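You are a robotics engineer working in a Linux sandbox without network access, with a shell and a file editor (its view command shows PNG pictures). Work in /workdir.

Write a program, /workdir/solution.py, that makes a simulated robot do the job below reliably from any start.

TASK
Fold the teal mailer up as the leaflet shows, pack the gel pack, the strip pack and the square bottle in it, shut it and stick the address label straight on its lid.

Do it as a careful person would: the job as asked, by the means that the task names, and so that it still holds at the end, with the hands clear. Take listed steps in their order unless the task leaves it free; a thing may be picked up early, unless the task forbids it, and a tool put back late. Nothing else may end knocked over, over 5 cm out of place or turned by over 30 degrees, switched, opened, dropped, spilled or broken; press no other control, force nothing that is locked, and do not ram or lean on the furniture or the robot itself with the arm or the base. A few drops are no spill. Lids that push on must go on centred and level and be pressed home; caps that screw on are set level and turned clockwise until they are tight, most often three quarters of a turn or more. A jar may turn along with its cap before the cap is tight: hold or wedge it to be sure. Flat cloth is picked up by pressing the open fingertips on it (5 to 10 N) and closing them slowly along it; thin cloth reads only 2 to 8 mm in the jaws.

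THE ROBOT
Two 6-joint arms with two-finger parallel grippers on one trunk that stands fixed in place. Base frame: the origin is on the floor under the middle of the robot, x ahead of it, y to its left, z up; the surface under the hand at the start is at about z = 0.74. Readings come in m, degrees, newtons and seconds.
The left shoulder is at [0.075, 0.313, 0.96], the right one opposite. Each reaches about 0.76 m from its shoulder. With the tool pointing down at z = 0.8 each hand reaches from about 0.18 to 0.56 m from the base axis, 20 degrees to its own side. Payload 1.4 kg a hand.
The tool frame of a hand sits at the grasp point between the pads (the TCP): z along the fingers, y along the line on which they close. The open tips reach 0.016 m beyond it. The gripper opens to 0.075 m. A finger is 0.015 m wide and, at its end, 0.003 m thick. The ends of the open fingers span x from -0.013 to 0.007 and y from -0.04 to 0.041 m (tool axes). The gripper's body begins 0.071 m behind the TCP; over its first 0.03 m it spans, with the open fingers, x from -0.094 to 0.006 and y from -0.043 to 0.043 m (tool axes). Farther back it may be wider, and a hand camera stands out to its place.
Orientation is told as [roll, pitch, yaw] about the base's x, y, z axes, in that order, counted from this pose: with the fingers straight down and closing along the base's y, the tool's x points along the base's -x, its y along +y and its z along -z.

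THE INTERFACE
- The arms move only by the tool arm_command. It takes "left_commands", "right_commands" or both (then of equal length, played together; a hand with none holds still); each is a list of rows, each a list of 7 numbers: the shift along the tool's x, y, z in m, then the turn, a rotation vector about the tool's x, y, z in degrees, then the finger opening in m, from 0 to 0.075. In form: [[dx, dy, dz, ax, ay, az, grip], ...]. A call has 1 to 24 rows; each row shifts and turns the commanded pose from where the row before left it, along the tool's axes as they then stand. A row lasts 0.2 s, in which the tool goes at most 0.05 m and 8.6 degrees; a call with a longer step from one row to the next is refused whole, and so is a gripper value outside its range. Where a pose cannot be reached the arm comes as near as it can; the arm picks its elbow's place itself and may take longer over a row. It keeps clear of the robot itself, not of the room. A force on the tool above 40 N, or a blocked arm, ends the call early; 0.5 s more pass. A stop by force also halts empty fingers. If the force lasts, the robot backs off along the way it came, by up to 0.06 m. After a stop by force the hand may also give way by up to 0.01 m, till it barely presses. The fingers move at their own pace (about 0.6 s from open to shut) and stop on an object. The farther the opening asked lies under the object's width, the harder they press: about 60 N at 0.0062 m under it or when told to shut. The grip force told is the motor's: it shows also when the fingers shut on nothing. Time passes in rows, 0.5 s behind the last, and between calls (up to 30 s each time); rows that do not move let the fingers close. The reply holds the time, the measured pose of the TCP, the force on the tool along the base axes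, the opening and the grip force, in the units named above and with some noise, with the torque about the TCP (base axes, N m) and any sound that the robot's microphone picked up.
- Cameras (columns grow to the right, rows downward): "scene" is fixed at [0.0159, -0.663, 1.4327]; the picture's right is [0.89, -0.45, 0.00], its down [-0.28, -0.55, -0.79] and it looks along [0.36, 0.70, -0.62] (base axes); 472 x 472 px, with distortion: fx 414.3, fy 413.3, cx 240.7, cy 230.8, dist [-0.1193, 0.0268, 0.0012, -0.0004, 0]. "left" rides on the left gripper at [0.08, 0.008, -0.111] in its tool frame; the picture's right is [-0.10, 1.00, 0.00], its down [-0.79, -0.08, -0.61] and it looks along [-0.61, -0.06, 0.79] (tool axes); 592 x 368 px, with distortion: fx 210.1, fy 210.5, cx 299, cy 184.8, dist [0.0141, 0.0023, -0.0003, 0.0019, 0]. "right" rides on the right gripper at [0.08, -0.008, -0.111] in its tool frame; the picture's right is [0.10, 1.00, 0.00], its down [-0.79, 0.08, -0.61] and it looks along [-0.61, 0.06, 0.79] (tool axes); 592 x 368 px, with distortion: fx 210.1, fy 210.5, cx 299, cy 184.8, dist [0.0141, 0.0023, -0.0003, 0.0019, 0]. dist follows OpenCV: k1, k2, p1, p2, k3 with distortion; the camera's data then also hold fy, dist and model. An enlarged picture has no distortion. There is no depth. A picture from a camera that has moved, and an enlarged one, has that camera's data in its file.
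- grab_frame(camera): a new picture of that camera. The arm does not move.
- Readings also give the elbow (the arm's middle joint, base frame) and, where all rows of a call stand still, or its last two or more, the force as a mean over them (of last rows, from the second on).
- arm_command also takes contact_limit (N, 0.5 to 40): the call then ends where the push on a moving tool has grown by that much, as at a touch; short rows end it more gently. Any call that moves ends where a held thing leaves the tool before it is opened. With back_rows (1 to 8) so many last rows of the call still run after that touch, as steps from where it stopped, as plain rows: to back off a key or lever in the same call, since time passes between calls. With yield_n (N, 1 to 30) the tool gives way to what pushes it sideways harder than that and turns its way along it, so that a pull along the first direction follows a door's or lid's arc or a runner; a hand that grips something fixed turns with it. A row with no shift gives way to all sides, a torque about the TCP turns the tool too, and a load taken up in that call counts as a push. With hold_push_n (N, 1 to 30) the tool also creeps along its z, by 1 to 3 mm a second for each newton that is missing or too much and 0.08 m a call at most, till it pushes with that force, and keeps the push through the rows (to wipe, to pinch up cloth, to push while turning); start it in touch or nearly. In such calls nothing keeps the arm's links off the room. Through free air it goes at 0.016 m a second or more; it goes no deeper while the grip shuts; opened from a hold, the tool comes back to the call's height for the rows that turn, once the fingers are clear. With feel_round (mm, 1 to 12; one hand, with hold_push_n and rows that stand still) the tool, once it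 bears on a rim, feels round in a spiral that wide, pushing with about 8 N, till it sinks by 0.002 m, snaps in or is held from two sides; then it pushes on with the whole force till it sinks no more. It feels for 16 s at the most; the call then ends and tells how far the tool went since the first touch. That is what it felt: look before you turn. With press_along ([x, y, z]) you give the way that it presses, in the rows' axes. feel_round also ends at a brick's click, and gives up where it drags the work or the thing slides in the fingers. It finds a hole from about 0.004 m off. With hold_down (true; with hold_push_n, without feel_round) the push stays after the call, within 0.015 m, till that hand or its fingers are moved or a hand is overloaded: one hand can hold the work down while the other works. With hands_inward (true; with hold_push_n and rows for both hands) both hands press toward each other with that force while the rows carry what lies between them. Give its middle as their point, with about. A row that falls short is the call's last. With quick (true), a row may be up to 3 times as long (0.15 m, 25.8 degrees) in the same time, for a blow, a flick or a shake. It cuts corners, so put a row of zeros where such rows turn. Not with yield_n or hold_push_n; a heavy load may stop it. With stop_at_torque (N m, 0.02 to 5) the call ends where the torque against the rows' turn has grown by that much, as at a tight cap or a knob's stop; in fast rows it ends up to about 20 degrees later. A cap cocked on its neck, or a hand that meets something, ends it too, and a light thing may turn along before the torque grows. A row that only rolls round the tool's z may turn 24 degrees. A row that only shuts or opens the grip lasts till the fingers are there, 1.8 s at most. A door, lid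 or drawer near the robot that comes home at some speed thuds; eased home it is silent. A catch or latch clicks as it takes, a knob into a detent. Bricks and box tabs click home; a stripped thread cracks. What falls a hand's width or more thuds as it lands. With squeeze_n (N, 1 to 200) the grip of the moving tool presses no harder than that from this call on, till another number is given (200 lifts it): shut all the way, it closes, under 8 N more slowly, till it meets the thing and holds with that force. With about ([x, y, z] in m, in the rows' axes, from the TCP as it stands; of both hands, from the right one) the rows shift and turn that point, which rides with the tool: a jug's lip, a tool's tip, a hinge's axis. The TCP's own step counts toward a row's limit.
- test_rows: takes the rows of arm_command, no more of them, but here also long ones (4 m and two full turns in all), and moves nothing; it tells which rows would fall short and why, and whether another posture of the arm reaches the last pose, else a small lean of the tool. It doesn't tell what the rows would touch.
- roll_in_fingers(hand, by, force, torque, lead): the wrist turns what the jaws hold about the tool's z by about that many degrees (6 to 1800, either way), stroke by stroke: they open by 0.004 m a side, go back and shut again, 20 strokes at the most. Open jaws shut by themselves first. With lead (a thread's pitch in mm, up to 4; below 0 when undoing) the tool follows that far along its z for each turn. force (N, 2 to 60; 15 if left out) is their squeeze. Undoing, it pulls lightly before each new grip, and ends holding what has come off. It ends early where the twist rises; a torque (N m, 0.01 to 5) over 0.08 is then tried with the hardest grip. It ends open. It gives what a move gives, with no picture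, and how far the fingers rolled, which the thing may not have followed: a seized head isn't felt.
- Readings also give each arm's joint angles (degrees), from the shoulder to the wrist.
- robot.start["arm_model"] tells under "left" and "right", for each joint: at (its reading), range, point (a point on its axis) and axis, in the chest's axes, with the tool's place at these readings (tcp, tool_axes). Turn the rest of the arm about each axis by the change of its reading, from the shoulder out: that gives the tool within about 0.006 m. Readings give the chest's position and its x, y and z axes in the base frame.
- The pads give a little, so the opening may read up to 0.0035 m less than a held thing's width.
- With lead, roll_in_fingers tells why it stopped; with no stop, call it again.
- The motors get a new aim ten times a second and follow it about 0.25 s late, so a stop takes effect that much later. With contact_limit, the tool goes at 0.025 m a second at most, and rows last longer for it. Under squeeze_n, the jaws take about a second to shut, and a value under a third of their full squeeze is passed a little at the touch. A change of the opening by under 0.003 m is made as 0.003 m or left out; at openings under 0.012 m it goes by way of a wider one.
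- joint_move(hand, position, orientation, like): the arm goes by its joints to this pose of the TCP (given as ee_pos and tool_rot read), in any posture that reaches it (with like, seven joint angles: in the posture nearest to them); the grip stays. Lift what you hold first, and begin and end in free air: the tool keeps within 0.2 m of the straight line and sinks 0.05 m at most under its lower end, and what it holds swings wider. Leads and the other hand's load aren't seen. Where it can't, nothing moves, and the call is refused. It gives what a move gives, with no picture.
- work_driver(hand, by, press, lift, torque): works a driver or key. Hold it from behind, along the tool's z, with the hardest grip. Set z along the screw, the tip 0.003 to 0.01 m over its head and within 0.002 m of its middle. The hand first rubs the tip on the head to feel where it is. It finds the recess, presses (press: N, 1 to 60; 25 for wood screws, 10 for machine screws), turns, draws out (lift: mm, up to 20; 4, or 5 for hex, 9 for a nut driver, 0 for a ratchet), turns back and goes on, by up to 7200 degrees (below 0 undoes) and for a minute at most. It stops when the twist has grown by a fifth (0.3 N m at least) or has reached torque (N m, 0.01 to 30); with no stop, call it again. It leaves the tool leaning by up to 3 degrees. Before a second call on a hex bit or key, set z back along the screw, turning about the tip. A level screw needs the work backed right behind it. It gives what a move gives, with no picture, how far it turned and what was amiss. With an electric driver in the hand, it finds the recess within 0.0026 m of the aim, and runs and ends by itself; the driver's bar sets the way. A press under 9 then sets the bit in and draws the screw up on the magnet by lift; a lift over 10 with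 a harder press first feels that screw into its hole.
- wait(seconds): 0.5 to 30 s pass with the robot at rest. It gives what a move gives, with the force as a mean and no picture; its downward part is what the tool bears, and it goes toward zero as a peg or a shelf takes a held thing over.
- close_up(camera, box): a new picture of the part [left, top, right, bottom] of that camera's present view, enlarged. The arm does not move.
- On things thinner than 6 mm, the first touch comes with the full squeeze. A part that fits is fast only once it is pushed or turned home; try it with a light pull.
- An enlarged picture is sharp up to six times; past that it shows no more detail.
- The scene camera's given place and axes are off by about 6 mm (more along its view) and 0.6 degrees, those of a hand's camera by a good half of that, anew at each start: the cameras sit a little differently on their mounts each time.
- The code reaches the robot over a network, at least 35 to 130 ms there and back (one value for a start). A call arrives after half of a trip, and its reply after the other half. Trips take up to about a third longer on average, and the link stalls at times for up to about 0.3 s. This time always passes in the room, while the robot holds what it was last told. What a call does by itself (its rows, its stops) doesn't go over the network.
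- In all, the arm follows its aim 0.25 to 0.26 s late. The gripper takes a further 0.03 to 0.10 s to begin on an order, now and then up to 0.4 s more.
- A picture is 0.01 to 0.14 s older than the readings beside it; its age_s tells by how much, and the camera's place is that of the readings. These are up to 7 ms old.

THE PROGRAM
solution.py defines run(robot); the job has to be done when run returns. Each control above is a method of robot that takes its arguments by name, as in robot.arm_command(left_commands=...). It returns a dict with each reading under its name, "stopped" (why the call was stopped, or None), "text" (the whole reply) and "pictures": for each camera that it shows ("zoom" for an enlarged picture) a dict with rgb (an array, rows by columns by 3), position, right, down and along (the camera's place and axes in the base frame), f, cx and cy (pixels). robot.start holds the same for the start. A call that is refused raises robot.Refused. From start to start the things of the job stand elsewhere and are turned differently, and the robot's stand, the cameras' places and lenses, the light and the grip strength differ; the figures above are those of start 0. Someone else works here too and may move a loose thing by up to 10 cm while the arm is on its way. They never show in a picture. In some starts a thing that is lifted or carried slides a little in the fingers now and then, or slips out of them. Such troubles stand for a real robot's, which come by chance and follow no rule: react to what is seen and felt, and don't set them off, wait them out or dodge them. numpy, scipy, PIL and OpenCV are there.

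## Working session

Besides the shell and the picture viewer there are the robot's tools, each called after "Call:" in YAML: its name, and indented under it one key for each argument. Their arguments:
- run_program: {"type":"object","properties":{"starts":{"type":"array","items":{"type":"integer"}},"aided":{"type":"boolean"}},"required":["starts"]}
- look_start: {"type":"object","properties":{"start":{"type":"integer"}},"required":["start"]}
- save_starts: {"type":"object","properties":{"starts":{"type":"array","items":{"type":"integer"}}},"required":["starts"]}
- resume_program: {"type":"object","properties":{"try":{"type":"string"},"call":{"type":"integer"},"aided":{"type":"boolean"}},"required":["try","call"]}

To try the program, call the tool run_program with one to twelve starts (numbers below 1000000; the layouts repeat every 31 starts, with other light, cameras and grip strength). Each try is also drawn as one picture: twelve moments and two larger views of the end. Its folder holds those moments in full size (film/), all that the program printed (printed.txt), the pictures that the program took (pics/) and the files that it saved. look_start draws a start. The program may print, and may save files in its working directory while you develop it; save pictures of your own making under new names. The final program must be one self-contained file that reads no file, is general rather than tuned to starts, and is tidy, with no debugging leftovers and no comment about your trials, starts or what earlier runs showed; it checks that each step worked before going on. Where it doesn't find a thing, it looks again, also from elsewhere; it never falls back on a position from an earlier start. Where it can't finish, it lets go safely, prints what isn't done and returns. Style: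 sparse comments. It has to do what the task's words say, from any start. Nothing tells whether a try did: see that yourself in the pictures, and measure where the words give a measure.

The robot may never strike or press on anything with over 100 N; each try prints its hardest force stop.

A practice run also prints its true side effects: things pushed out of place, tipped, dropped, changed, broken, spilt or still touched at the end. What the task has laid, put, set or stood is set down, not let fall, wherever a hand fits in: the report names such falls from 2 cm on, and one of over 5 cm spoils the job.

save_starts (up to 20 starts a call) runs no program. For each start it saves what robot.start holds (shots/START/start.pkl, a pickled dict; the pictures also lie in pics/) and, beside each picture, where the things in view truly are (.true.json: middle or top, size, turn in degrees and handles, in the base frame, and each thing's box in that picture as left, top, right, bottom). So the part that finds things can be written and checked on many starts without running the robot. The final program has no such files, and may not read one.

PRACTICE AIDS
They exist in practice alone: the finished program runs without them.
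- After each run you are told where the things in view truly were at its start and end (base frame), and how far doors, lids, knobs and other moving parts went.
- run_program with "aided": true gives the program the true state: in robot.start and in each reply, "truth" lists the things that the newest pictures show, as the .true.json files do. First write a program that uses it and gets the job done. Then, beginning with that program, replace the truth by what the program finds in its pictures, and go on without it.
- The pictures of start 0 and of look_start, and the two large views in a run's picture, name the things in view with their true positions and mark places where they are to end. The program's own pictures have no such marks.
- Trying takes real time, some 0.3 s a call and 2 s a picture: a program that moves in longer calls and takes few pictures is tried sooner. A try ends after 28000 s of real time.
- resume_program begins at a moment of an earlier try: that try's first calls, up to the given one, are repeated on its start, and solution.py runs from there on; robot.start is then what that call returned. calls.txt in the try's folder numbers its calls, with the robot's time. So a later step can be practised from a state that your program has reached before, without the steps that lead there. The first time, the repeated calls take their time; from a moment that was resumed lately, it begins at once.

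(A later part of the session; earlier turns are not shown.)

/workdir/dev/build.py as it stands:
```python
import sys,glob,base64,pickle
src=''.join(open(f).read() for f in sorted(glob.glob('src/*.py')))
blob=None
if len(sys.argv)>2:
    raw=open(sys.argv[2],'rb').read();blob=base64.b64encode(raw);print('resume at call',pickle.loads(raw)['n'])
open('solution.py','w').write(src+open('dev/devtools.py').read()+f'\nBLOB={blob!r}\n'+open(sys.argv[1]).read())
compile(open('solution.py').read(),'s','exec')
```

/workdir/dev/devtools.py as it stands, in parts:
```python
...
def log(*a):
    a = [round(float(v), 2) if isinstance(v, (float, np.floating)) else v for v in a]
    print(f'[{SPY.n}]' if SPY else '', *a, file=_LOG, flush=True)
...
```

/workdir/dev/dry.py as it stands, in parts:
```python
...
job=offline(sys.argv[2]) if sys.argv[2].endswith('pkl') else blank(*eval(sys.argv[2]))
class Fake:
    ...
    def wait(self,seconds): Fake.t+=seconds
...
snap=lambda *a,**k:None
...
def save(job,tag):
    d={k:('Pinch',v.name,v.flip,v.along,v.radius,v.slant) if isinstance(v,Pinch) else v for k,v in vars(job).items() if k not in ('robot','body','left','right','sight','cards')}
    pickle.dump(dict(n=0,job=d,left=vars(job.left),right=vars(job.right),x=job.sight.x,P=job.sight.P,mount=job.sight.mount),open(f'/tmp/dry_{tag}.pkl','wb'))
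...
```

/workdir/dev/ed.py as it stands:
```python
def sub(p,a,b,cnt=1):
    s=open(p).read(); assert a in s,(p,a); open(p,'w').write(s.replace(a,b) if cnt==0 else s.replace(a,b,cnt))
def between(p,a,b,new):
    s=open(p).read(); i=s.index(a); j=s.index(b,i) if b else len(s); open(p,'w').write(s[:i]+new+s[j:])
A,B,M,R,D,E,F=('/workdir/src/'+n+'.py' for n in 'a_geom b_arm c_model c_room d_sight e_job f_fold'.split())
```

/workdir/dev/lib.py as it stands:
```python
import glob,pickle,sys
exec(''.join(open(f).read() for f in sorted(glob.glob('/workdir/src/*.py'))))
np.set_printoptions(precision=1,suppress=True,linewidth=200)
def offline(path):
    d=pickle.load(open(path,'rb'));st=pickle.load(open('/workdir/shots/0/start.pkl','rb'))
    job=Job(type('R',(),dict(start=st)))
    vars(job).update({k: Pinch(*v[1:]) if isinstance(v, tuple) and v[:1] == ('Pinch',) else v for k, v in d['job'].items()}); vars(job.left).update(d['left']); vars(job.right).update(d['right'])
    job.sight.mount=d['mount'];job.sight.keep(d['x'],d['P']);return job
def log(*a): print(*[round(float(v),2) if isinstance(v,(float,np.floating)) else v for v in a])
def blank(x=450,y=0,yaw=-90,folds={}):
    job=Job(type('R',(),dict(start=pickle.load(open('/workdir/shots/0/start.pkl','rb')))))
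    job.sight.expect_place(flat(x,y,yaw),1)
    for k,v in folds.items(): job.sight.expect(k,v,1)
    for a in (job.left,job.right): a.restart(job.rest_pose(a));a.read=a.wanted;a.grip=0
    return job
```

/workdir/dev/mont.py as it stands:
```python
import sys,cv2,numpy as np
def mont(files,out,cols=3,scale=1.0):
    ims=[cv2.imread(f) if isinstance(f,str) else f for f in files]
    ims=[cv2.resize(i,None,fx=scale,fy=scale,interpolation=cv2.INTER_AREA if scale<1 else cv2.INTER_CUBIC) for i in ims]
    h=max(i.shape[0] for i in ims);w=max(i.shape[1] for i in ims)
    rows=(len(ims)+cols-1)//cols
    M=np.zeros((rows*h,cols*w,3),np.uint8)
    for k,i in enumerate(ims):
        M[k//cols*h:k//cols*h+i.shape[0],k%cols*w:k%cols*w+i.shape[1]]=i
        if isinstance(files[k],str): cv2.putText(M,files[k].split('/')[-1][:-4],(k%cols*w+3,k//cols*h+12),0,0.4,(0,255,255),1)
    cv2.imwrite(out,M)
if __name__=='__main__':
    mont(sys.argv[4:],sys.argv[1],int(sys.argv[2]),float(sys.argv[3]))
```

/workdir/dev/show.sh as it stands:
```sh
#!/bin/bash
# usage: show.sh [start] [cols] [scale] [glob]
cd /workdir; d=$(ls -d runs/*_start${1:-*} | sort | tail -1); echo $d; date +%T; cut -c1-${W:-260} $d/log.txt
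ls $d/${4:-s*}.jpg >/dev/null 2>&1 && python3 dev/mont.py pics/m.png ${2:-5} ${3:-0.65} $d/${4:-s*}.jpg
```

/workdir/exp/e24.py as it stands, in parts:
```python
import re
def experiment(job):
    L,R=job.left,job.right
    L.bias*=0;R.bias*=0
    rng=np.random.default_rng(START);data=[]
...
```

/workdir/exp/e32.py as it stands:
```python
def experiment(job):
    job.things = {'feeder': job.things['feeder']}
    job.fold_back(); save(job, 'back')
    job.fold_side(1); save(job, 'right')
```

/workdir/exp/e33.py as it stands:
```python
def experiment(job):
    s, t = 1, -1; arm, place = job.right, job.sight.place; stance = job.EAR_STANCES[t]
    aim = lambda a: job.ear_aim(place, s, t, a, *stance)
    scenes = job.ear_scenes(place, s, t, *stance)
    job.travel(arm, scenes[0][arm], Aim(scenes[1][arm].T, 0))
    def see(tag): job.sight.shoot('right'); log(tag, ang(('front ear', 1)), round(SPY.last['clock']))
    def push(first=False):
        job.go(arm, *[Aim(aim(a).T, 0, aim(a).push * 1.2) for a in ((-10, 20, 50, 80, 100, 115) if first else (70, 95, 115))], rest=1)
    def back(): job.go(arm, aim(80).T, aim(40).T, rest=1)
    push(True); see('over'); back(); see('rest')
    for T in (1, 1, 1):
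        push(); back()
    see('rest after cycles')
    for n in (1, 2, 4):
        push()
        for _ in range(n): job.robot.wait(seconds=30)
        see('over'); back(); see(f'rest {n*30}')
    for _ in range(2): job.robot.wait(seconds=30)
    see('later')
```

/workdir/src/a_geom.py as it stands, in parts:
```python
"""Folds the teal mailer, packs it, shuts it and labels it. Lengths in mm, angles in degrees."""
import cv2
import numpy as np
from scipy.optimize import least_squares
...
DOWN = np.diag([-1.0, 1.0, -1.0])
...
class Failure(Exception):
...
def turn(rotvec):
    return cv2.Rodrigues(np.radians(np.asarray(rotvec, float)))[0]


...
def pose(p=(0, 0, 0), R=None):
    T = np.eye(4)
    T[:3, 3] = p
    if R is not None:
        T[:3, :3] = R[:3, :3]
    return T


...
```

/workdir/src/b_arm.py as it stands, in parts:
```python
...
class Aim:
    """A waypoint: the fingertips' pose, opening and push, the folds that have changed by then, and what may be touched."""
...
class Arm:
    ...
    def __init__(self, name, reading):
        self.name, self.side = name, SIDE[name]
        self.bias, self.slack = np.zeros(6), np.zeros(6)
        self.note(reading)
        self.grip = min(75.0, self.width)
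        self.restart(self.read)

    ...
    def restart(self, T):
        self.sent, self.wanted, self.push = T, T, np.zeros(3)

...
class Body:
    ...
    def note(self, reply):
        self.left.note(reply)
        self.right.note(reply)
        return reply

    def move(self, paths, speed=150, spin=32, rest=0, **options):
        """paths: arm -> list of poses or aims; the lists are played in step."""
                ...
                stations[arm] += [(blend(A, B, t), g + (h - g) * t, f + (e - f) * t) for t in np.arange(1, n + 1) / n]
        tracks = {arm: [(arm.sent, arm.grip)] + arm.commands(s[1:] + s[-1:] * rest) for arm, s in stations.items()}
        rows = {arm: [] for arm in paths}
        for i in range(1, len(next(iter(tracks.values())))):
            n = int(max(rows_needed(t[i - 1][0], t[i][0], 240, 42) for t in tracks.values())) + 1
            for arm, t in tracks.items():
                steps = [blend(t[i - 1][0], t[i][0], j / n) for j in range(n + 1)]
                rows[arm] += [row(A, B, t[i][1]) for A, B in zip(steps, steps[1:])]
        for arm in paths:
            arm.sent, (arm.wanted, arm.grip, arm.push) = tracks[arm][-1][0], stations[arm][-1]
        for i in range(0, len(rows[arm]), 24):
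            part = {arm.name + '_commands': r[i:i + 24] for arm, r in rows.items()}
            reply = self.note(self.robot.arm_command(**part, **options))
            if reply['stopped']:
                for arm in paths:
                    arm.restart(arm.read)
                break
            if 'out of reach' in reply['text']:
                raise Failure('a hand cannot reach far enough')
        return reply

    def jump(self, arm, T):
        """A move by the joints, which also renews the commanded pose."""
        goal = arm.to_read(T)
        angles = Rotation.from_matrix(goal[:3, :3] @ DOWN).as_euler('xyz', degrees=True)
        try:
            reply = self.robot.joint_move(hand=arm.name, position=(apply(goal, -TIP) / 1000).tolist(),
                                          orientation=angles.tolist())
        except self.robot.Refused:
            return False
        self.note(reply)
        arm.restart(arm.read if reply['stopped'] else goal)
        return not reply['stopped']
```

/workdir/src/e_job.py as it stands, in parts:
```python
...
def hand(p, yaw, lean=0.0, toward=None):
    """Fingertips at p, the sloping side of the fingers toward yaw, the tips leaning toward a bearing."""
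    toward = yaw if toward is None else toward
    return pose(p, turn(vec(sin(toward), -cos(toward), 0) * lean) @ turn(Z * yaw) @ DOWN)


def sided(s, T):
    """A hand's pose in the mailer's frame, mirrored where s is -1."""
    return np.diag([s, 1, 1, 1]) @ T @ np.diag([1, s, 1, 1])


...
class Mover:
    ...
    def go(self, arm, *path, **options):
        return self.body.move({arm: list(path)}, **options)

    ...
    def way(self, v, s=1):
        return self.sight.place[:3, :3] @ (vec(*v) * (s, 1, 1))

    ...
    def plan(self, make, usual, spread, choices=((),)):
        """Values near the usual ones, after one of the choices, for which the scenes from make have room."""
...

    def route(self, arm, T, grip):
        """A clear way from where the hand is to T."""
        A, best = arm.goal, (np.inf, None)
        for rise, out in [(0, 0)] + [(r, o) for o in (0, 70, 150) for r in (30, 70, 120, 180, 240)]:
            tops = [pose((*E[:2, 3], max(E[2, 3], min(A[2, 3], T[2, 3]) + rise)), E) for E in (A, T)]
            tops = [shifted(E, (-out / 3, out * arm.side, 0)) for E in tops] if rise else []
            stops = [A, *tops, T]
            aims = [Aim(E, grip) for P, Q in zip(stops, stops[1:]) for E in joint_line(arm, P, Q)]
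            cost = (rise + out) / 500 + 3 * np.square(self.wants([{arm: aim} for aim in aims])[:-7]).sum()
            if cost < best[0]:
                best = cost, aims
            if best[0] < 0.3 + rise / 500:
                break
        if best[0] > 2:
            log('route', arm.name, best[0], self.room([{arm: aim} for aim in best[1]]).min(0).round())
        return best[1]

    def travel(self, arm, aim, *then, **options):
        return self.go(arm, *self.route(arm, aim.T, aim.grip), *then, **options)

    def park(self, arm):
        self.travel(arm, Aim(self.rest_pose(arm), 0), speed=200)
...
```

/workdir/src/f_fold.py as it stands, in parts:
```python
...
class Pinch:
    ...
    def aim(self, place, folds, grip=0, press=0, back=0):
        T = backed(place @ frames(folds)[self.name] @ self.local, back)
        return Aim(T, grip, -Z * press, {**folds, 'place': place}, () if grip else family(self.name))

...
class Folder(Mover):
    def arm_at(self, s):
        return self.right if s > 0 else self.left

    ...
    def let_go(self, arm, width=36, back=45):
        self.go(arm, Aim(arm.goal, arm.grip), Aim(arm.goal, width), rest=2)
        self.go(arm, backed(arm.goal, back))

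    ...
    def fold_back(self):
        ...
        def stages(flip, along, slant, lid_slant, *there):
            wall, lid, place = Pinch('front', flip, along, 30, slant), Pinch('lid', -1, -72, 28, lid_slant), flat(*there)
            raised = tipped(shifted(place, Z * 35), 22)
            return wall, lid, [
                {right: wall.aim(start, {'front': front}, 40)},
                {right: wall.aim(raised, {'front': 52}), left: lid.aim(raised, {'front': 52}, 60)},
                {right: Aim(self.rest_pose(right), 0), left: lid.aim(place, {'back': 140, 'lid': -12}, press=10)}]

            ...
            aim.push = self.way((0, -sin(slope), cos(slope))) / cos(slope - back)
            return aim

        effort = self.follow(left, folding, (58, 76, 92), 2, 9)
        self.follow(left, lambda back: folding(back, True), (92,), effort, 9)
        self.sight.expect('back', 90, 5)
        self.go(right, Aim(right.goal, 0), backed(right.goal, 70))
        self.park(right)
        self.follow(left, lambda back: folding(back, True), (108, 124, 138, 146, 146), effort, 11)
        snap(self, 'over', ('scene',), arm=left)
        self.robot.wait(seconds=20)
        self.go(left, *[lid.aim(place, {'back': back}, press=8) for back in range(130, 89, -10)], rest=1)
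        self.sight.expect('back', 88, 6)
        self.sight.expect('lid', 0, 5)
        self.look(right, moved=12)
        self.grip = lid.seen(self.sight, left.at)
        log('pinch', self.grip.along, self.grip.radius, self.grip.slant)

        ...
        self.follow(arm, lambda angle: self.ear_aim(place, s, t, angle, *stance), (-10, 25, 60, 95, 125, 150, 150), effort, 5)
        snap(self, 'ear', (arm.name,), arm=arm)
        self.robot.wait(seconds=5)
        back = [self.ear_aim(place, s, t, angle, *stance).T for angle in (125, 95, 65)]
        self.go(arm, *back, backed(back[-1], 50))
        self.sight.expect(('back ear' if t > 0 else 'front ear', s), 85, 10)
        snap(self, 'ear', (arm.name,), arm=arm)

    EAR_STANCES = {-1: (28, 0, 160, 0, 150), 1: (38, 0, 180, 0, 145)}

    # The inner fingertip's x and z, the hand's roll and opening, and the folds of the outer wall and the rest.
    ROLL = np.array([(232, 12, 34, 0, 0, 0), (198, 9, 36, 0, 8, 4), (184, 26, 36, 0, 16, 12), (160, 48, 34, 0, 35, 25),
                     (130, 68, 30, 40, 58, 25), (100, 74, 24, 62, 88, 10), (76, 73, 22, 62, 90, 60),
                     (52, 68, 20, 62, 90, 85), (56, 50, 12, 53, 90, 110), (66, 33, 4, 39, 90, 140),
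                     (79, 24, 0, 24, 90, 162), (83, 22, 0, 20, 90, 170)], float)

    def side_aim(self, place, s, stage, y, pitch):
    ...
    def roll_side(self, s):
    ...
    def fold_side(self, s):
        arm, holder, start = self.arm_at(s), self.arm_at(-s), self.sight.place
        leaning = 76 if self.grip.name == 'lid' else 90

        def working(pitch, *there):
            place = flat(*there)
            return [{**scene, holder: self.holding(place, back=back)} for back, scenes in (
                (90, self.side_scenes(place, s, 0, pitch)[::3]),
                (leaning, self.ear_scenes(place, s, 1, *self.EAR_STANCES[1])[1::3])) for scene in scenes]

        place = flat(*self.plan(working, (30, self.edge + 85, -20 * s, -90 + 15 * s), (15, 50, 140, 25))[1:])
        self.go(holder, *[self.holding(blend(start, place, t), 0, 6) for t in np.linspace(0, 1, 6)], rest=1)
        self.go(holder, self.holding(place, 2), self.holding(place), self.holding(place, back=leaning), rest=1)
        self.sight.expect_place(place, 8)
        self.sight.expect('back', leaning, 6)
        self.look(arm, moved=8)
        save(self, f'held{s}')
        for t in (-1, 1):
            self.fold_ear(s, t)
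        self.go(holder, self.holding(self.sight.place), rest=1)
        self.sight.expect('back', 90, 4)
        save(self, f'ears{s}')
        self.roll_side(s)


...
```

```bash
cd /workdir; python3 - <<'E'
exec(open('dev/ed.py').read())
sub(A,'import cv2\n','import re\n\nimport cv2\n')
sub(B,"""        self.bias, self.slack = np.zeros(6), np.zeros(6)
""","""        self.bias, self.slack, self.strayed = np.zeros(6), np.zeros(6), False
""")
between(B,"            if reply['stopped']:\n                for arm in paths:","        return reply\n\n    def jump","""            for arm in paths:
                short = re.findall(arm.name + r' hand out of reach.*short by ([\\d.]+) m', reply['text'])
                arm.strayed |= bool(short or reply['stopped'])
                if reply['stopped'] or short and float(short[0]) > 0.025:
                    arm.restart(arm.read)
                    if not reply['stopped']:
                        raise Failure(f'the {arm.name} hand cannot reach far enough')
            if reply['stopped']:
                break
""")
sub(B,"""        arm.restart(arm.read if reply['stopped'] else goal)
""","""        arm.restart(arm.read if reply['stopped'] else goal)
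        arm.strayed = bool(reply['stopped'])
""")
sub(E,"""    def travel(self, arm, aim, *then, **options):
""","""    def travel(self, arm, aim, *then, **options):
        if arm.strayed:
            self.body.jump(arm, arm.at)
""")
sub(F,"{'back': 140, 'lid': -12}, press=10)","{'back': 132, 'lid': -6}, press=10)")
sub(F,"(108, 124, 138, 146, 146)","(108, 122, 134, 134)")
sub(F,"self.robot.wait(seconds=20)\n        self.go(left, *[lid.aim(place, {'back': back}, press=8) for back in range(130, 89, -10)]","self.robot.wait(seconds=15)\n        self.go(left, *[lid.aim(place, {'back': back}, press=8) for back in range(120, 89, -10)]")
E
python3 dev/build.py exp/e32.py runs/043_start6/state_front.pkl
```

```text
resume at call 42
```

Call:
resume_program:
  try: "043_start6"
  call: 42
  aided: true

```text
start 6: the program ran to its end; ended at 237 s after 90 calls; force stops 0; side effects: wj mailer lid is still touched; wj mailer left dust is still touched; wj mailer right inner is still touched; picture: runs/055_start6/film.png
truly, at the start (base frame, m): teal mailer middle [0.43, -0.059, 0.741], turned -93.0 degrees; gel pack middle [0.517, 0.254, 0.748], turned 119.0 degrees; teal mailer inside top [0.434, -0.059, 0.743], turned -93.0 degrees; strip pack middle [0.413, 0.264, 0.748], turned 61.0 degrees; square bottle middle [0.606, 0.359, 0.755], turned 9.0 degrees; address label middle [0.503, -0.371, 0.815], turned -95.0 degrees; teal mailer right front ear middle [0.343, -0.173, 0.741], turned to -0.0 degrees (shut 90.0, open 0.0); teal mailer front wall middle [0.348, -0.055, 0.741], turned to -0.0 degrees (shut 90.0, open 0.0); teal mailer right outer wall middle [0.424, -0.186, 0.741], turned to -0.0 degrees (shut 90.0, open 0.0); teal mailer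 right wall top middle [0.422, -0.218, 0.741], turned to 0.0 degrees (shut 90.0, open 0.0); teal mailer right inner wall middle [0.421, -0.25, 0.741], turned to 0.0 degrees (shut 90.0, open 0.0); teal mailer left front ear middle [0.354, 0.064, 0.741], turned to -0.0 degrees (shut 90.0, open 0.0); teal mailer right back ear middle [0.506, -0.181, 0.741], turned to 0.0 degrees (shut 90.0, open 0.0); teal mailer back wall middle [0.513, -0.063, 0.741], turned to -0.0 degrees (shut 90.0, open 0.0); teal mailer left outer wall middle [0.436, 0.069, 0.741], turned to -0.0 degrees (shut 90.0, open 0.0); teal mailer left wall top middle [0.438, 0.101, 0.741], turned to 0.0 degrees (shut 90.0, open 0.0)
truly, at the end (base frame, m): teal mailer middle [0.416, 0.039, 0.741], turned -83.0 degrees; gel pack middle [0.517, 0.254, 0.748], turned 119.0 degrees; teal mailer inside top [0.42, 0.039, 0.743], turned -83.0 degrees; strip pack middle [0.441, 0.303, 0.748], turned 81.0 degrees; square bottle middle [0.606, 0.359, 0.755], turned 9.0 degrees; address label middle [0.503, -0.371, 0.815], turned -95.0 degrees; teal mailer right outer wall middle [0.427, -0.059, 0.771], turned to 88.4 degrees (shut 90.0, open 0.0); teal mailer right inner wall middle [0.425, -0.043, 0.777], turned to 96.2 degrees (shut 90.0, open 0.0); teal mailer right front ear middle [0.392, -0.06, 0.772], turned to 89.1 degrees (shut 90.0, open 0.0); teal mailer left lid wing middle [0.459, 0.153, 0.852], turned to 0.3 degrees (shut 90.0, open 0.0); teal mailer right wall top middle [0.427, -0.057, 0.801], turned to 60.5 degrees (shut 90.0, open 0.0); teal mailer right back ear middle [0.458, -0.052, 0.77], turned to 89.3 degrees (shut 90.0, open 0.0); teal mailer left back ear middle [0.458, 0.163, 0.769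], turned to -0.9 degrees (shut 90.0, open 0.0); teal mailer lid middle [0.472, 0.045, 0.852], turned to 3.8 degrees (shut 90.0, open 0.0); teal mailer front wall middle [0.358, 0.032, 0.77], turned to 81.5 degrees (shut 90.0, open 0.0); teal mailer right lid wing middle [0.484, -0.062, 0.853], turned to 0.1 degrees (shut 90.0, open 0.0)
truly, parts that move: teal mailer right front ear turns from 90 (shut) to 0 (open) degrees: -0 at the start, -30.5 to 142.8 on the way, 89.1 at the end; teal mailer front wall turns from 90 (shut) to 0 (open) degrees: -0 at the start, -0 to 92.5 on the way, 81.5 at the end; teal mailer right outer wall turns from 90 (shut) to 0 (open) degrees: -0 at the start, -0 to 90.4 on the way, 88.4 at the end; teal mailer right wall top turns from 90 (shut) to 0 (open) degrees: 0 at the start, 0 to 69.6 on the way, 60.5 at the end; teal mailer right inner wall turns from 90 (shut) to 0 (open) degrees: 0 at the start, 0 to 110.6 on the way, 96.2 at the end; teal mailer left front ear turns from 90 (shut) to 0 (open) degrees: -0 at the start, -30.5 to -0 on the way, -30.5 at the end; teal mailer right back ear turns from 90 (shut) to 0 (open) degrees: 0 at the start, 0 to 149.1 on the way, 89.3 at the end; teal mailer back wall turns from 90 (shut) to 0 (open) degrees: -0 at the start, -1.6 to 121.8 on the way, 87.3 at the end
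```

```bash
cd /workdir; W=190 dev/show.sh 6 7 0.45
```

```text
runs/055_start6
23:57:16
[1] plan lifting [  1.  45.  10. -71. 456. -42. -43.] [ 8.  8. 20.  4. 19. 50.] 1.09 1l.casing:wL=4 2l.casing:wL=4
[1] plan holding [ 0. 41. -3.  5. 20. 89.] [ 22.   7. 121.   4.   6.  50.] 1.38 0l.table=7 0l.casing:wL=4 1l.casing:wL=4
[13] down [0.447, -0.043, 0.761] -43.0 t18 wL=2 front=87 lid=-1 feR=-24 back=-1 | l at [-70.6 135.3  57.3] goal [-72.  132.1  54.9] F [-1.  -0.1  1.9] w 2.1
[15] held [0.442, -0.043, 0.744] -42.0 t1 wL=1 front=88 oR=2 lid=9 feR=-24 back=31 | l at [-74.  121.2  49. ] goal [-72.  119.9  56.8] F [-0.6 -0.5  1.8] w 2.1
[18] follow 92 -0.61 2.19 l at [-72.2  50.4  87.1] goal [-72.   51.   87.5] F [-2.4 -2.1  1.9] w 2.1
[19] follow 92 -1.79 1.92 l at [-73.1  49.3  85.5] goal [-72.   51.   87.5] F [-2.8 -2.1 -3.2] w 2.1
[24] follow 134 1.94 1.44 l at [-69.3  -7.1  72.4] goal [-72.   -3.4  65.4] F [ 1.4  0.6 -2.6] w 2.1
[25] follow 134 2.68 1.82 l at [-68.8  -5.8  72. ] goal [-72.   -3.4  65.4] F [ 2.4  0.8 -3.7] w 2.1
[26] over [0.444, -0.049, 0.744] -45.0 t2 beL=-1 lid=7 oL=2 feL=-30 back=121 front=88 | l at [-68.8  -5.8  72. ] goal [-72.   -3.4  65.4] F [ 2.4  0.8 -3.7] w 2.1
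[30] look 0.57 err [ 3.   2.2 -0. ] -0.3 feR=-24(+24) front=87(-3) feL=-30(+31) back=89(+1)
[30] pinch -67.31 25.61 -70.17
[30] SAVED back
[30] plan working [ 32. 427.  40. -84.] [  6.  14. 112.  -2.   4.  50.] 5.55 0l.casing:wL=-2 1l.casing:wL=-2 2l.casing:wL=-2 3l.casing:wL=-2
[34] look 0.58 err [ 2.1  3.7 -0. ] 0.1 feR=-24(+24) front=87(-3) feL=-30(+31) back=73(+1)
[34] SAVED held1
[34] plan sweeping [ 28.   1. 160.   1. 151.] [ 6. 32. 88. 30. 13. 50.] 0.0 
[42] follow 150 -0.85 1.3 r at [ 71.4 -36.7  19. ] goal [ 67.3 -31.9  22. ] F [-3.4  0.6 -3.2] w 0.0
[43] follow 150 -1.77 1.03 r at [ 69.4 -36.1  19.1] goal [ 67.3 -31.9  22. ] F [-1.7 -0.1 -0.9] w 0.0
[44] ear [0.414, 0.037, 0.742] -85.0 t0 feR=143 beL=-1 front=80 lid=3 back=73 | r at [ 69.4 -36.1  19.1] goal [ 67.3 -31.9  22. ] F [-1.7 -0.1 -0.9] w 0.0
[47] ear [0.414, 0.037, 0.742] -85.0 t0 feR=84 beL=-1 lid=3 back=73 | r at [138.4 -35.5  63.4] goal [138.1 -35.7  66.1] F [ 1.8 -1.3  2.6] w 0.0
[47] plan sweeping [ 38.   0. 180.   0. 145.] [  6.  12. 210.  11.   7.  50.] 0.01 
[54] follow 150 -0.05 1.09 r at [67.4 36.6 22.1] goal [67.3 36.5 22. ] F [-1.3  1.6 -1. ] w 0.0
[55] follow 150 -0.59 0.97 r at [67.  37.  22.7] goal [67.3 36.5 22. ] F [-1.1  1.3 -1. ] w 0.0
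[56] ear [0.413, 0.037, 0.742] -84.0 t0 beR=149 feR=84 beL=-1 back=72 lid=3 front=80 | r at [67.  37.  22.7] goal [67.3 36.5 22. ] F [-1.1  1.3 -1. ] w 0.0
[59] ear [0.413, 0.037, 0.742] -84.0 t0 beR=87 beL=-1 lid=3 feR=84 back=72 | r at [146.6  20.3  58.1] goal [146.4  23.5  61.4] F [ 1.1 -0.3  1.6] w 0.0
[60] SAVED ears1
[60] plan rolling [-5. 31.] [ 41.  39. 101.   9.   3.  50.] 0.21 
[64] lifted [0.414, 0.033, 0.76] -84.0 t19 beL=-1 lid=1 back=70 oR=1 | r at [232.4  -5.1  12.2] goal [232.   -5.2  12. ] F [ 0.2 -0.1 -0.6] w 0.0
[67] under [0.416, 0.039, 0.742] -83.0 t0 iR=2 tR=3 beL=-1 lid=3 oR=3 back=87 oL=3 tL=6 | r at [211.4  -4.    2.9] goal [198.   -5.2   9. ] F [-4.3  0.5 -0.9] w 0.0
[68] follow 20 21.45 4.99 r at [207.4  -3.3  17.5] goal [184.   -5.2  26. ] F [-7.6  1.2 -2. ] w 0.0
[69] follow 30 -10.98 3.22 r at [149.8  -1.7  53.2] goal [160.   -5.2  48. ] F [-1.7 -1.4  1.8] w 0.0
[70] follow 40 -10.69 1.68 r at [138.3  -3.3  64. ] goal [147.3  -5.2  58. ] F [-1.3 -0.4 -0.4] w 39.8
[71] follow 50 -7.53 0.5 r at [122.   -2.9  67.3] goal [128.3  -5.2  61.4] F [-0.8  0.4 -1.4] w 61.8
[72] roll50 [0.416, 0.039, 0.741] -84.0 t0 tR=32 iR=48 oR=66 feR=83 beL=-1 beR=87 lid=3 back=87 | 
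[73] follow 60 -3.43 0.5 r at [101.3  -3.   66.8] goal [104.7  -5.2  61.4] F [-1.4  1.5 -4.3] w 61.8
[74] roll60 [0.416, 0.039, 0.741] -84.0 t0 tR=31 iR=45 oR=83 feR=88 beR=89 beL=-1 lid=3 back=87 | 
[75] follow 70 1.48 0.79 r at [82.1 -1.7 60.8] goal [81.1 -5.2 57.4] F [-1.5  0.8 -3.7] w 61.8
[76] roll70 [0.416, 0.039, 0.741] -84.0 t0 tR=35 iR=50 oR=90 feR=90 beR=90 beL=-1 lid=3 back=87 | 
[77] follow 80 6.1 1.96 r at [77.4 -0.6 50.5] goal [81.9 -5.2 44.5] F [-0.   1.1 -4. ] w 52.8
[78] roll80 [0.416, 0.039, 0.741] -84.0 t0 tR=50 iR=56 oR=90 feR=90 beR=90 beL=-1 lid=3 front=80 | 
[79] follow 90 5.98 3.0 r at [78.5 -1.3 36.1] goal [85.5 -5.2 31.6] F [ 1.   0.1 -3. ] w 38.8
[80] roll90 [0.416, 0.039, 0.741] -84.0 t0 iR=66 tR=69 oR=87 feR=89 beR=89 beL=-1 lid=3 front=80 | 
[81] follow 100 4.17 3.57 r at [85.  -3.7 25. ] goal [91.  -5.2 24. ] F [ 0.8  0.5 -3.4] w 24.0
[82] roll100 [0.416, 0.039, 0.741] -84.0 t0 iR=90 oR=89 feR=89 tR=70 beR=89 beL=-1 lid=3 front=81 | 
[83] follow 110 3.12 3.97 r at [88.6 -4.  22. ] goal [93.  -5.2 22. ] F [ 0.7  0.9 -5. ] w 19.1
[84] roll110 [0.416, 0.039, 0.741] -84.0 t0 iR=98 oR=89 feR=89 tR=69 beR=89 beL=-1 lid=3 front=81 | 
[87] shut [0.416, 0.039, 0.742] -83.0 t0 iR=111 oR=90 feR=90 tR=70 beR=90 beL=-1 lid=4 front=81 | r at [92.6 -3.5 21.8] goal [95.  -5.2 22. ] F [ 0.6 -0.2  0.9] w 8.4
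[90] open [0.416, 0.039, 0.741] -83.0 t0 oR=88 iR=96 feR=89 tR=60 beR=89 beL=-1 lid=4 front=82 | r at [92.2 -3.9 21.8] goal [95.  -5.2 22. ] F [ 0.7 -0.6  1. ] w 45.5
[90] SAVED right
[90] real 289.23 cpu 16.0
```

View /workdir/pics/m.png

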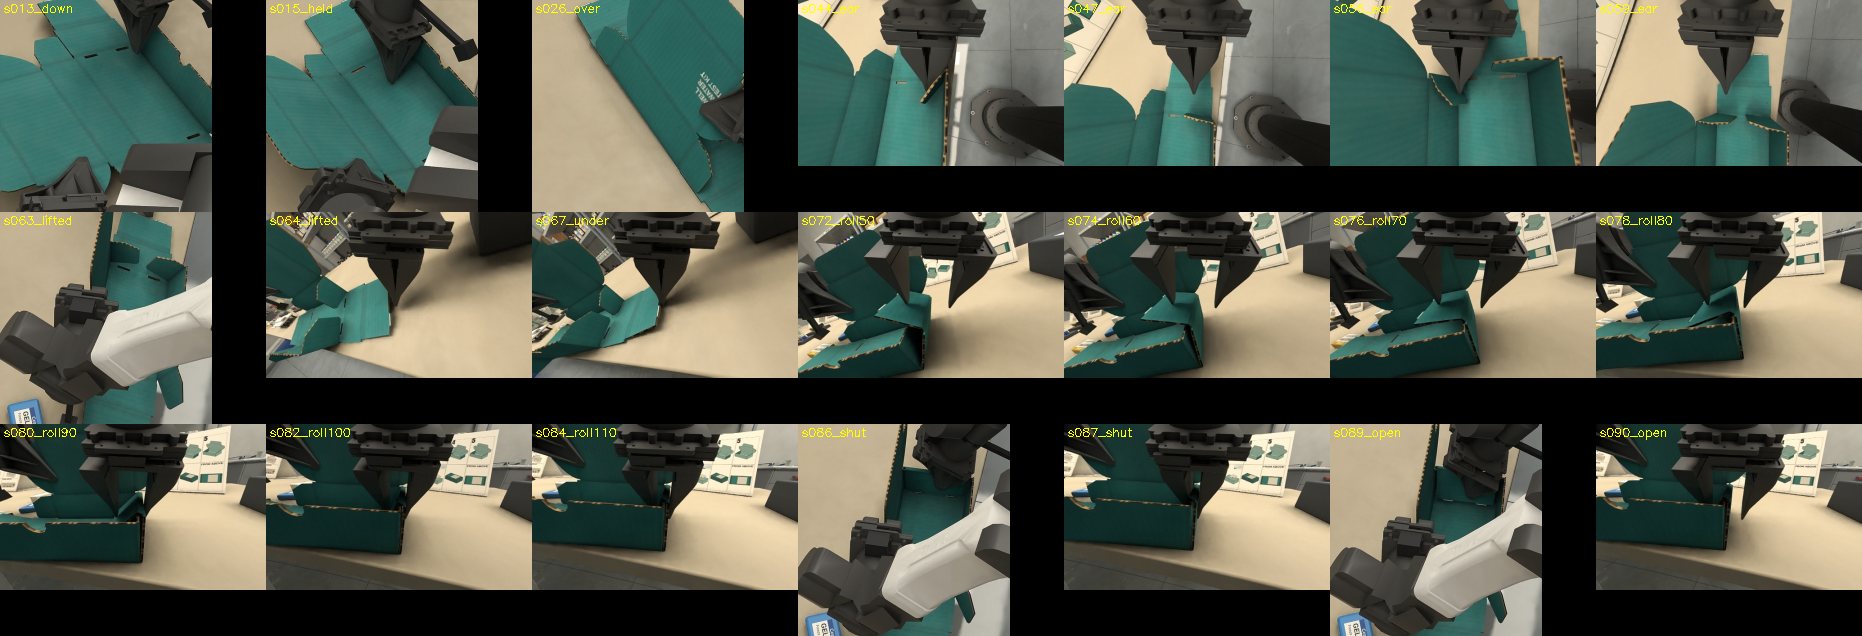

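```bash
cd /workdir; python3 - <<'E'
exec(open('dev/ed.py').read())
sub(F,"""    EAR_STANCES =""","""    def right_front(self, s):
        \"\"\"Pushes the front wall upright, so that its ear lies low enough for the side wall to close over it.\"\"\"
        arm, place = self.arm_at(s), self.sight.place

        def pushing(x, yaw, lean, toward):
            return [{arm: Aim(place @ sided(s, hand((x, y, z), yaw, lean, toward)), 0, self.way((0, push, 0)), touch=touch)}
                    for y, z, push, touch in ((-80, 85, 0, ()), (-80, 38, 0, ()), (-57, 38, 2, ('front', ('front ear', s))))]

        above, before, pushed = (scene[arm] for scene in self.plan_scenes(pushing, (70, 0, 15, 130), (20, 40, 15, 50)))
        self.travel(arm, above, before)
        self.go(arm, pushed, speed=60, rest=3)
        snap(self, 'pushed', (arm.name,), arm=arm)
        self.go(arm, before, above)
        snap(self, 'left', (arm.name,), arm=arm)

    EAR_STANCES =""")
sub(E,"""    def route(self""","""    def plan_scenes(self, make, *ranges):
        return make(*self.plan(make, *ranges))

    def route(self""")
sub(F,"""        save(self, f'ears{s}')
""","""        save(self, f'ears{s}')
        self.right_front(s)
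""")
open('exp/e34.py','w').write('''def experiment(job):
    job.left.strayed = job.right.strayed = False
    job.right_front(1)
    job.roll_side(1); save(job, 'right')
''')
E
python3 dev/dry.py exp/e34.py runs/055_start6/state_ears1.pkl; python3 dev/build.py exp/e34.py runs/055_start6/state_ears1.pkl
```

```text
plan pushing [ 72.   6.  16. 136.] [  6.  69. 106.  50.  14.  50.] 0.0 
plan rolling [-5. 31.] [ 41.  39. 101.   9.   3.  50.] 0.21 
robot time 27 cpu 1.0
resume at call 102
```

Call:
resume_program:
  try: "055_start6"
  call: 102
  aided: true

```text
start 6: the program ran to its end; ended at 244 s after 36 calls; force stops 0; side effects: wj mailer lid is still touched; wj mailer left dust is still touched; picture: runs/056_start6/film.png
truly, at the start (base frame, m): teal mailer middle [0.43, -0.059, 0.741], turned -93.0 degrees; gel pack middle [0.517, 0.254, 0.748], turned 119.0 degrees; teal mailer inside top [0.434, -0.059, 0.743], turned -93.0 degrees; strip pack middle [0.413, 0.264, 0.748], turned 61.0 degrees; square bottle middle [0.606, 0.359, 0.755], turned 9.0 degrees; address label middle [0.503, -0.371, 0.815], turned -95.0 degrees; teal mailer right front ear middle [0.343, -0.173, 0.741], turned to -0.0 degrees (shut 90.0, open 0.0); teal mailer front wall middle [0.348, -0.055, 0.741], turned to -0.0 degrees (shut 90.0, open 0.0); teal mailer right outer wall middle [0.424, -0.186, 0.741], turned to -0.0 degrees (shut 90.0, open 0.0); teal mailer right wall top middle [0.422, -0.218, 0.741], turned to 0.0 degrees (shut 90.0, open 0.0); teal mailer right inner wall middle [0.421, -0.25, 0.741], turned to 0.0 degrees (shut 90.0, open 0.0); teal mailer left front ear middle [0.354, 0.064, 0.741], turned to -0.0 degrees (shut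 90.0, open 0.0); teal mailer right back ear middle [0.506, -0.181, 0.741], turned to 0.0 degrees (shut 90.0, open 0.0); teal mailer back wall middle [0.513, -0.063, 0.741], turned to -0.0 degrees (shut 90.0, open 0.0); teal mailer left outer wall middle [0.436, 0.069, 0.741], turned to -0.0 degrees (shut 90.0, open 0.0); teal mailer left wall top middle [0.438, 0.101, 0.741], turned to 0.0 degrees (shut 90.0, open 0.0)
truly, at the end (base frame, m): teal mailer middle [0.414, 0.038, 0.742], turned -84.0 degrees; gel pack middle [0.517, 0.254, 0.748], turned 119.0 degrees; teal mailer inside top [0.418, 0.039, 0.743], turned -84.0 degrees; strip pack middle [0.442, 0.304, 0.748], turned 81.0 degrees; square bottle middle [0.606, 0.359, 0.755], turned 9.0 degrees; address label middle [0.503, -0.371, 0.815], turned -95.0 degrees; teal mailer right front ear middle [0.394, -0.06, 0.77], turned to 89.5 degrees (shut 90.0, open 0.0); teal mailer right outer wall middle [0.426, -0.059, 0.771], turned to 89.7 degrees (shut 90.0, open 0.0); teal mailer right inner wall middle [0.425, -0.052, 0.773], turned to 103.2 degrees (shut 90.0, open 0.0); teal mailer left lid wing middle [0.458, 0.152, 0.852], turned to 0.3 degrees (shut 90.0, open 0.0); teal mailer right wall top middle [0.425, -0.056, 0.8], turned to 75.9 degrees (shut 90.0, open 0.0); teal mailer right back ear middle [0.457, -0.052, 0.77], turned to 89.5 degrees (shut 90.0, open 0.0); teal mailer left back ear middle [0.457, 0.163, 0.769], turned to -0.9 degrees (shut 90.0, open 0.0); teal mailer lid middle [0.47, 0.045, 0.852], turned to 4.5 degrees (shut 90.0, open 0.0); teal mailer right lid wing middle [0.483, -0.063, 0.852], turned to 0.1 degrees (shut 90.0, open 0.0); teal mailer back wall middle [0.47, 0.045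, 0.771], turned to 86.6 degrees (shut 90.0, open 0.0)
truly, parts that move: teal mailer right front ear turns from 90 (shut) to 0 (open) degrees: -0 at the start, -30.5 to 142.8 on the way, 89.5 at the end; teal mailer front wall turns from 90 (shut) to 0 (open) degrees: -0 at the start, -0 to 92.6 on the way, 87.8 at the end; teal mailer right outer wall turns from 90 (shut) to 0 (open) degrees: -0 at the start, -0 to 90.4 on the way, 89.7 at the end; teal mailer right wall top turns from 90 (shut) to 0 (open) degrees: 0 at the start, 0 to 98 on the way, 75.9 at the end; teal mailer right inner wall turns from 90 (shut) to 0 (open) degrees: 0 at the start, 0 to 106.4 on the way, 103.2 at the end; teal mailer left front ear turns from 90 (shut) to 0 (open) degrees: -0 at the start, -30.5 to -0 on the way, -30.5 at the end; teal mailer right back ear turns from 90 (shut) to 0 (open) degrees: 0 at the start, 0 to 149.1 on the way, 89.5 at the end; teal mailer back wall turns from 90 (shut) to 0 (open) degrees: -0 at the start, -1.6 to 121.8 on the way, 86.6 at the end
```

```bash
cd /workdir; W=170 dev/show.sh 6 7 0.45 | grep -v follow
```

```text
runs/056_start6
00:03:17
[1] plan pushing [ 72.   6.  16. 136.] [  6.  69. 106.  50.  14.  50.] 0.0 
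[4] pushed [0.415, 0.036, 0.742] -84.0 t0 feR=84 beL=-1 front=93 lid=3 beR=87 back=88 | r at [ 73.2 -55.7  38.2] goal [ 72.3 -57.   38. ] F [0.5 1.  0.9] w 0.0
[6] left [0.415, 0.036, 0.741] -84.0 t0 beL=-1 lid=2 feR=84 back=88 front=92 beR=87 | r at [ 73.2 -81.5  85.7] goal [ 72.3 -80.   85. ] F [ 0.1  0.1 -0.1] w 0.0
[6] plan rolling [-5. 31.] [ 41.  39. 101.   9.   3.  50.] 0.21 
[10] lifted [0.413, 0.033, 0.76] -84.0 t18 beL=-1 lid=1 back=70 oR=1 | r at [233.4  -5.3  13.1] goal [232.   -5.2  12. ] F [-0.7  0.2 -0.8] w 0.0
[13] under [0.415, 0.039, 0.742] -84.0 t0 iR=2 tR=3 beL=-1 lid=3 oR=3 back=88 oL=3 feR=84 | r at [211.3  -4.8   2.6] goal [198.   -5.2   9. ] F [-4.3  0.3 -1.3] w 0.0
[18] roll50 [0.415, 0.039, 0.741] -84.0 t0 tR=26 iR=34 oR=77 feR=88 beL=-1 beR=88 lid=4 back=87 | 
[20] roll60 [0.415, 0.039, 0.741] -84.0 t0 tR=28 iR=35 oR=90 feR=90 beR=90 beL=-1 lid=4 back=87 | 
[22] roll70 [0.415, 0.039, 0.741] -84.0 t0 tR=42 iR=42 oR=90 feR=90 beR=90 beL=-1 lid=4 back=87 | 
[24] roll80 [0.415, 0.039, 0.741] -84.0 t0 tR=61 iR=44 oR=90 feR=90 beR=90 beL=-1 lid=4 front=89 | 
[26] roll90 [0.415, 0.039, 0.741] -84.0 t0 iR=46 tR=87 oR=87 feR=89 beR=89 beL=-1 lid=4 front=89 | 
[28] roll100 [0.415, 0.039, 0.741] -84.0 t0 iR=60 oR=89 tR=98 feR=89 beR=89 beL=-1 lid=4 front=89 | 
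[30] roll110 [0.415, 0.039, 0.741] -84.0 t0 iR=65 oR=89 tR=96 feR=89 beR=89 beL=-1 lid=4 front=89 | 
[33] shut [0.414, 0.038, 0.741] -84.0 t0 iR=106 oR=90 feR=90 tR=74 beR=90 beL=-1 lid=4 front=88 | r at [92.9 -1.4 25.7] goal [95.  -5.2 22. ] F [ 0.4  0.9 -2.9] w 8.5
[36] open [0.414, 0.038, 0.742] -84.0 t0 feR=90 oR=90 iR=103 tR=76 beR=90 beL=-1 lid=4 back=87 | r at [97.7 -7.4 20.4] goal [95.  -5.2 22. ] F [ 0.3  0.5 -1.7] w 44.5
[36] SAVED right
[36] real 71.47 cpu 2.34
```

```bash
cd /workdir; tail -12 runs/056_start6/calls.txt | cut -c1-250; cat runs/056_start6/printed.txt | head; grep -E "follow" runs/056_start6/log.txt | cut -c1-150; grep -il click runs/*/log.txt | head; ls runs/056_start6 runs/056_start6/film
```

```text
127 237.7 s arm_command
128 237.7 s grab_frame
129 239.0 s arm_command
130 239.1 s grab_frame
131 239.9 s arm_command
132 239.9 s grab_frame
133 241.7 s arm_command
134 241.8 s close_up
135 241.9 s grab_frame
136 243.5 s arm_command
137 243.5 s close_up
138 243.6 s grab_frame
[14] follow 20 21.76 5.05 r at [207.6  -4.2  17.3] goal [184.   -5.2  26. ] F [-7.8  1.3 -2.2] w 0.0
[15] follow 30 -8.55 3.67 r at [152.6  -3.6  52.5] goal [160.   -5.2  48. ] F [-3.2 -0.5  0.7] w 0.0
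[16] follow 40 -13.94 1.64 r at [136.8  -3.6  67.2] goal [147.3  -5.2  58. ] F [-2.7  1.1 -3.2] w 39.8
[17] follow 50 -10.58 0.5 r at [119.4  -3.2  69.5] goal [128.3  -5.2  61.4] F [-0.3  0.3 -1.5] w 61.8
[19] follow 60 -4.52 0.5 r at [100.2  -3.1  66.4] goal [104.7  -5.2  61.4] F [-0.9  1.1 -3.6] w 61.8
[21] follow 70 1.67 0.82 r at [82.1  0.1 61.6] goal [81.1 -5.2 57.4] F [-1.9  1.  -3.8] w 61.8
[23] follow 80 6.42 2.05 r at [78.2  0.4 50.8] goal [81.9 -5.2 44.5] F [ 0.1  0.2 -3.2] w 52.8
[25] follow 90 5.48 3.0 r at [78.4 -1.3 35.6] goal [85.5 -5.2 31.6] F [ 0.9  0.2 -3.1] w 38.8
[27] follow 100 5.16 3.7 r at [84.8 -2.7 26. ] goal [91.  -5.2 24. ] F [ 0.9 -0.1 -3.2] w 24.1
[29] follow 110 6.27 4.48 r at [87.8 -1.7 25.7] goal [93.  -5.2 22. ] F [ 0.7  1.2 -7.2] w 21.5
runs/056_start6:
calls.txt
film
film.png
log.txt
pics
printed.txt
s004_pushed.jpg
s006_left.jpg
s009_lifted.jpg
s010_lifted.jpg
s013_under.jpg
s018_roll50.jpg
s020_roll60.jpg
s022_roll70.jpg
s024_roll80.jpg
s026_roll90.jpg
s028_roll100.jpg
s030_roll110.jpg
s032_shut.jpg
s033_shut.jpg
s035_open.jpg
s036_open.jpg
solution.py
state_right.pkl

runs/056_start6/film:
00_94s.png
01_108s.png
02_125s.png
03_132s.png
04_141s.png
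05_161s.png
06_181s.png
07_194s.png
08_204s.png
09_216s.png
10_240s.png
11_244s.png
```

View /workdir/runs/056_start6/film.png

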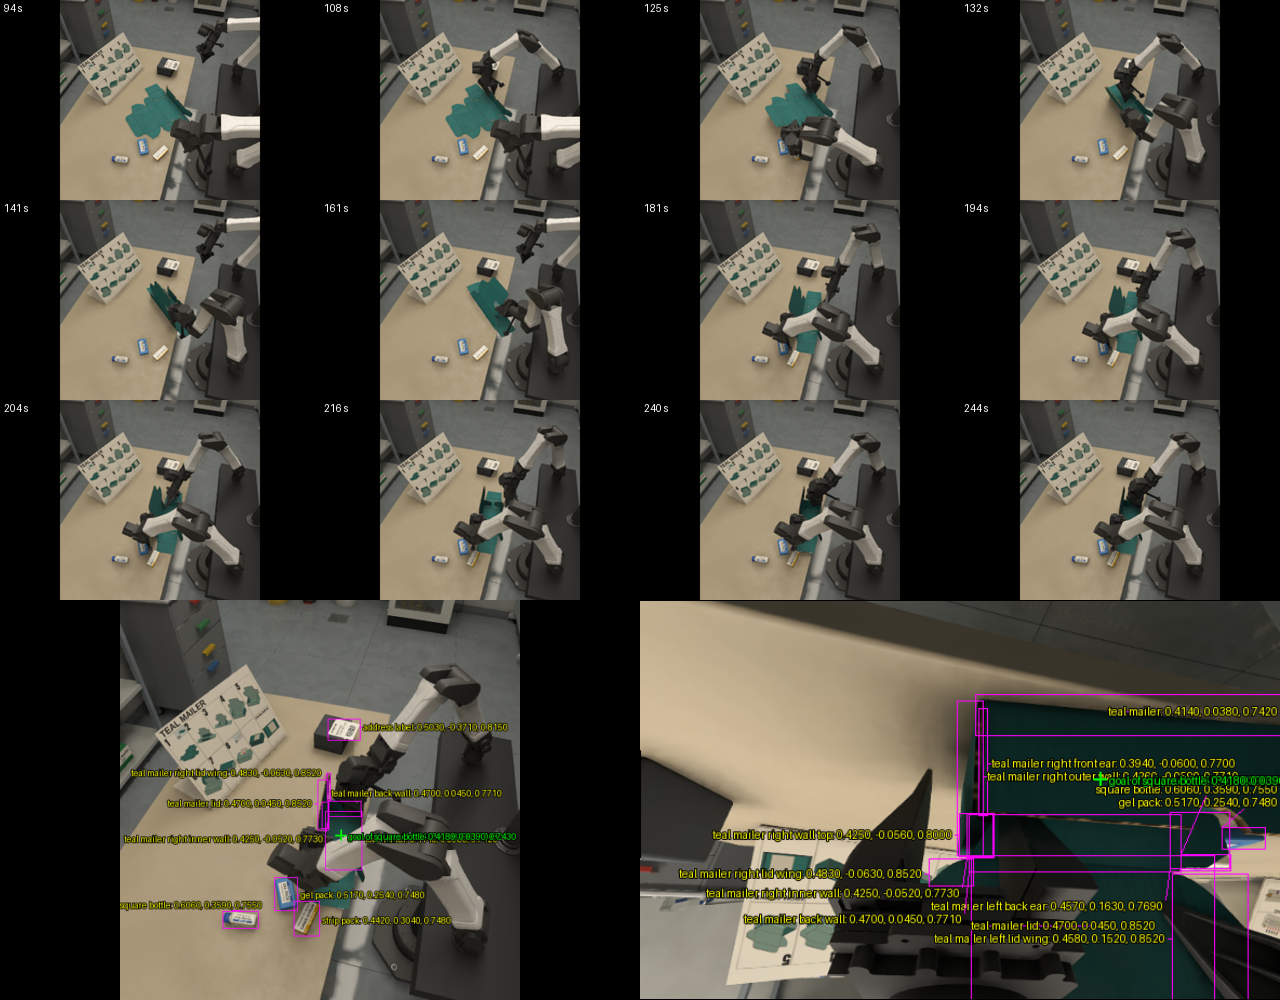

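```bash
cd /workdir; cat > exp/e35.py <<'E'
def experiment(job):
    arm, place = job.right, job.sight.place
    def at(x, z, grip, push=0, y=-5):
        T = place @ pose((x, y, z), turn(X * 20) @ turn(Z * 90) @ DOWN)
        return Aim(T, grip, -Z * push)
    r = job.go(arm, at(95, 80, 45), at(95, 80, 0), rest=3)
    log([k for k in r if not k.startswith(('left', 'right'))], r['text'][-400:])
    snap(job, 'off', ('scene', 'right'), arm=arm)
    for push in (2, 6, 12):
        r = job.go(arm, at(94, 61, 0, push), rest=3, speed=60)
        snap(job, f'push{push}', ('right',), arm=arm)
    job.go(arm, at(94, 90, 0), rest=3)
    snap(job, 'off', ('scene', 'right'), arm=arm)
    save(job, 'right')
    job.let_go(job.left, 40, 60)
    snap(job, 'free', ('scene', 'right'), arm=arm)
    job.robot.wait(seconds=10)
    snap(job, 'free', ('scene', 'left'), arm=arm)
E
python3 dev/build.py exp/e35.py runs/056_start6/state_right.pkl
```

```text
resume at call 138
```

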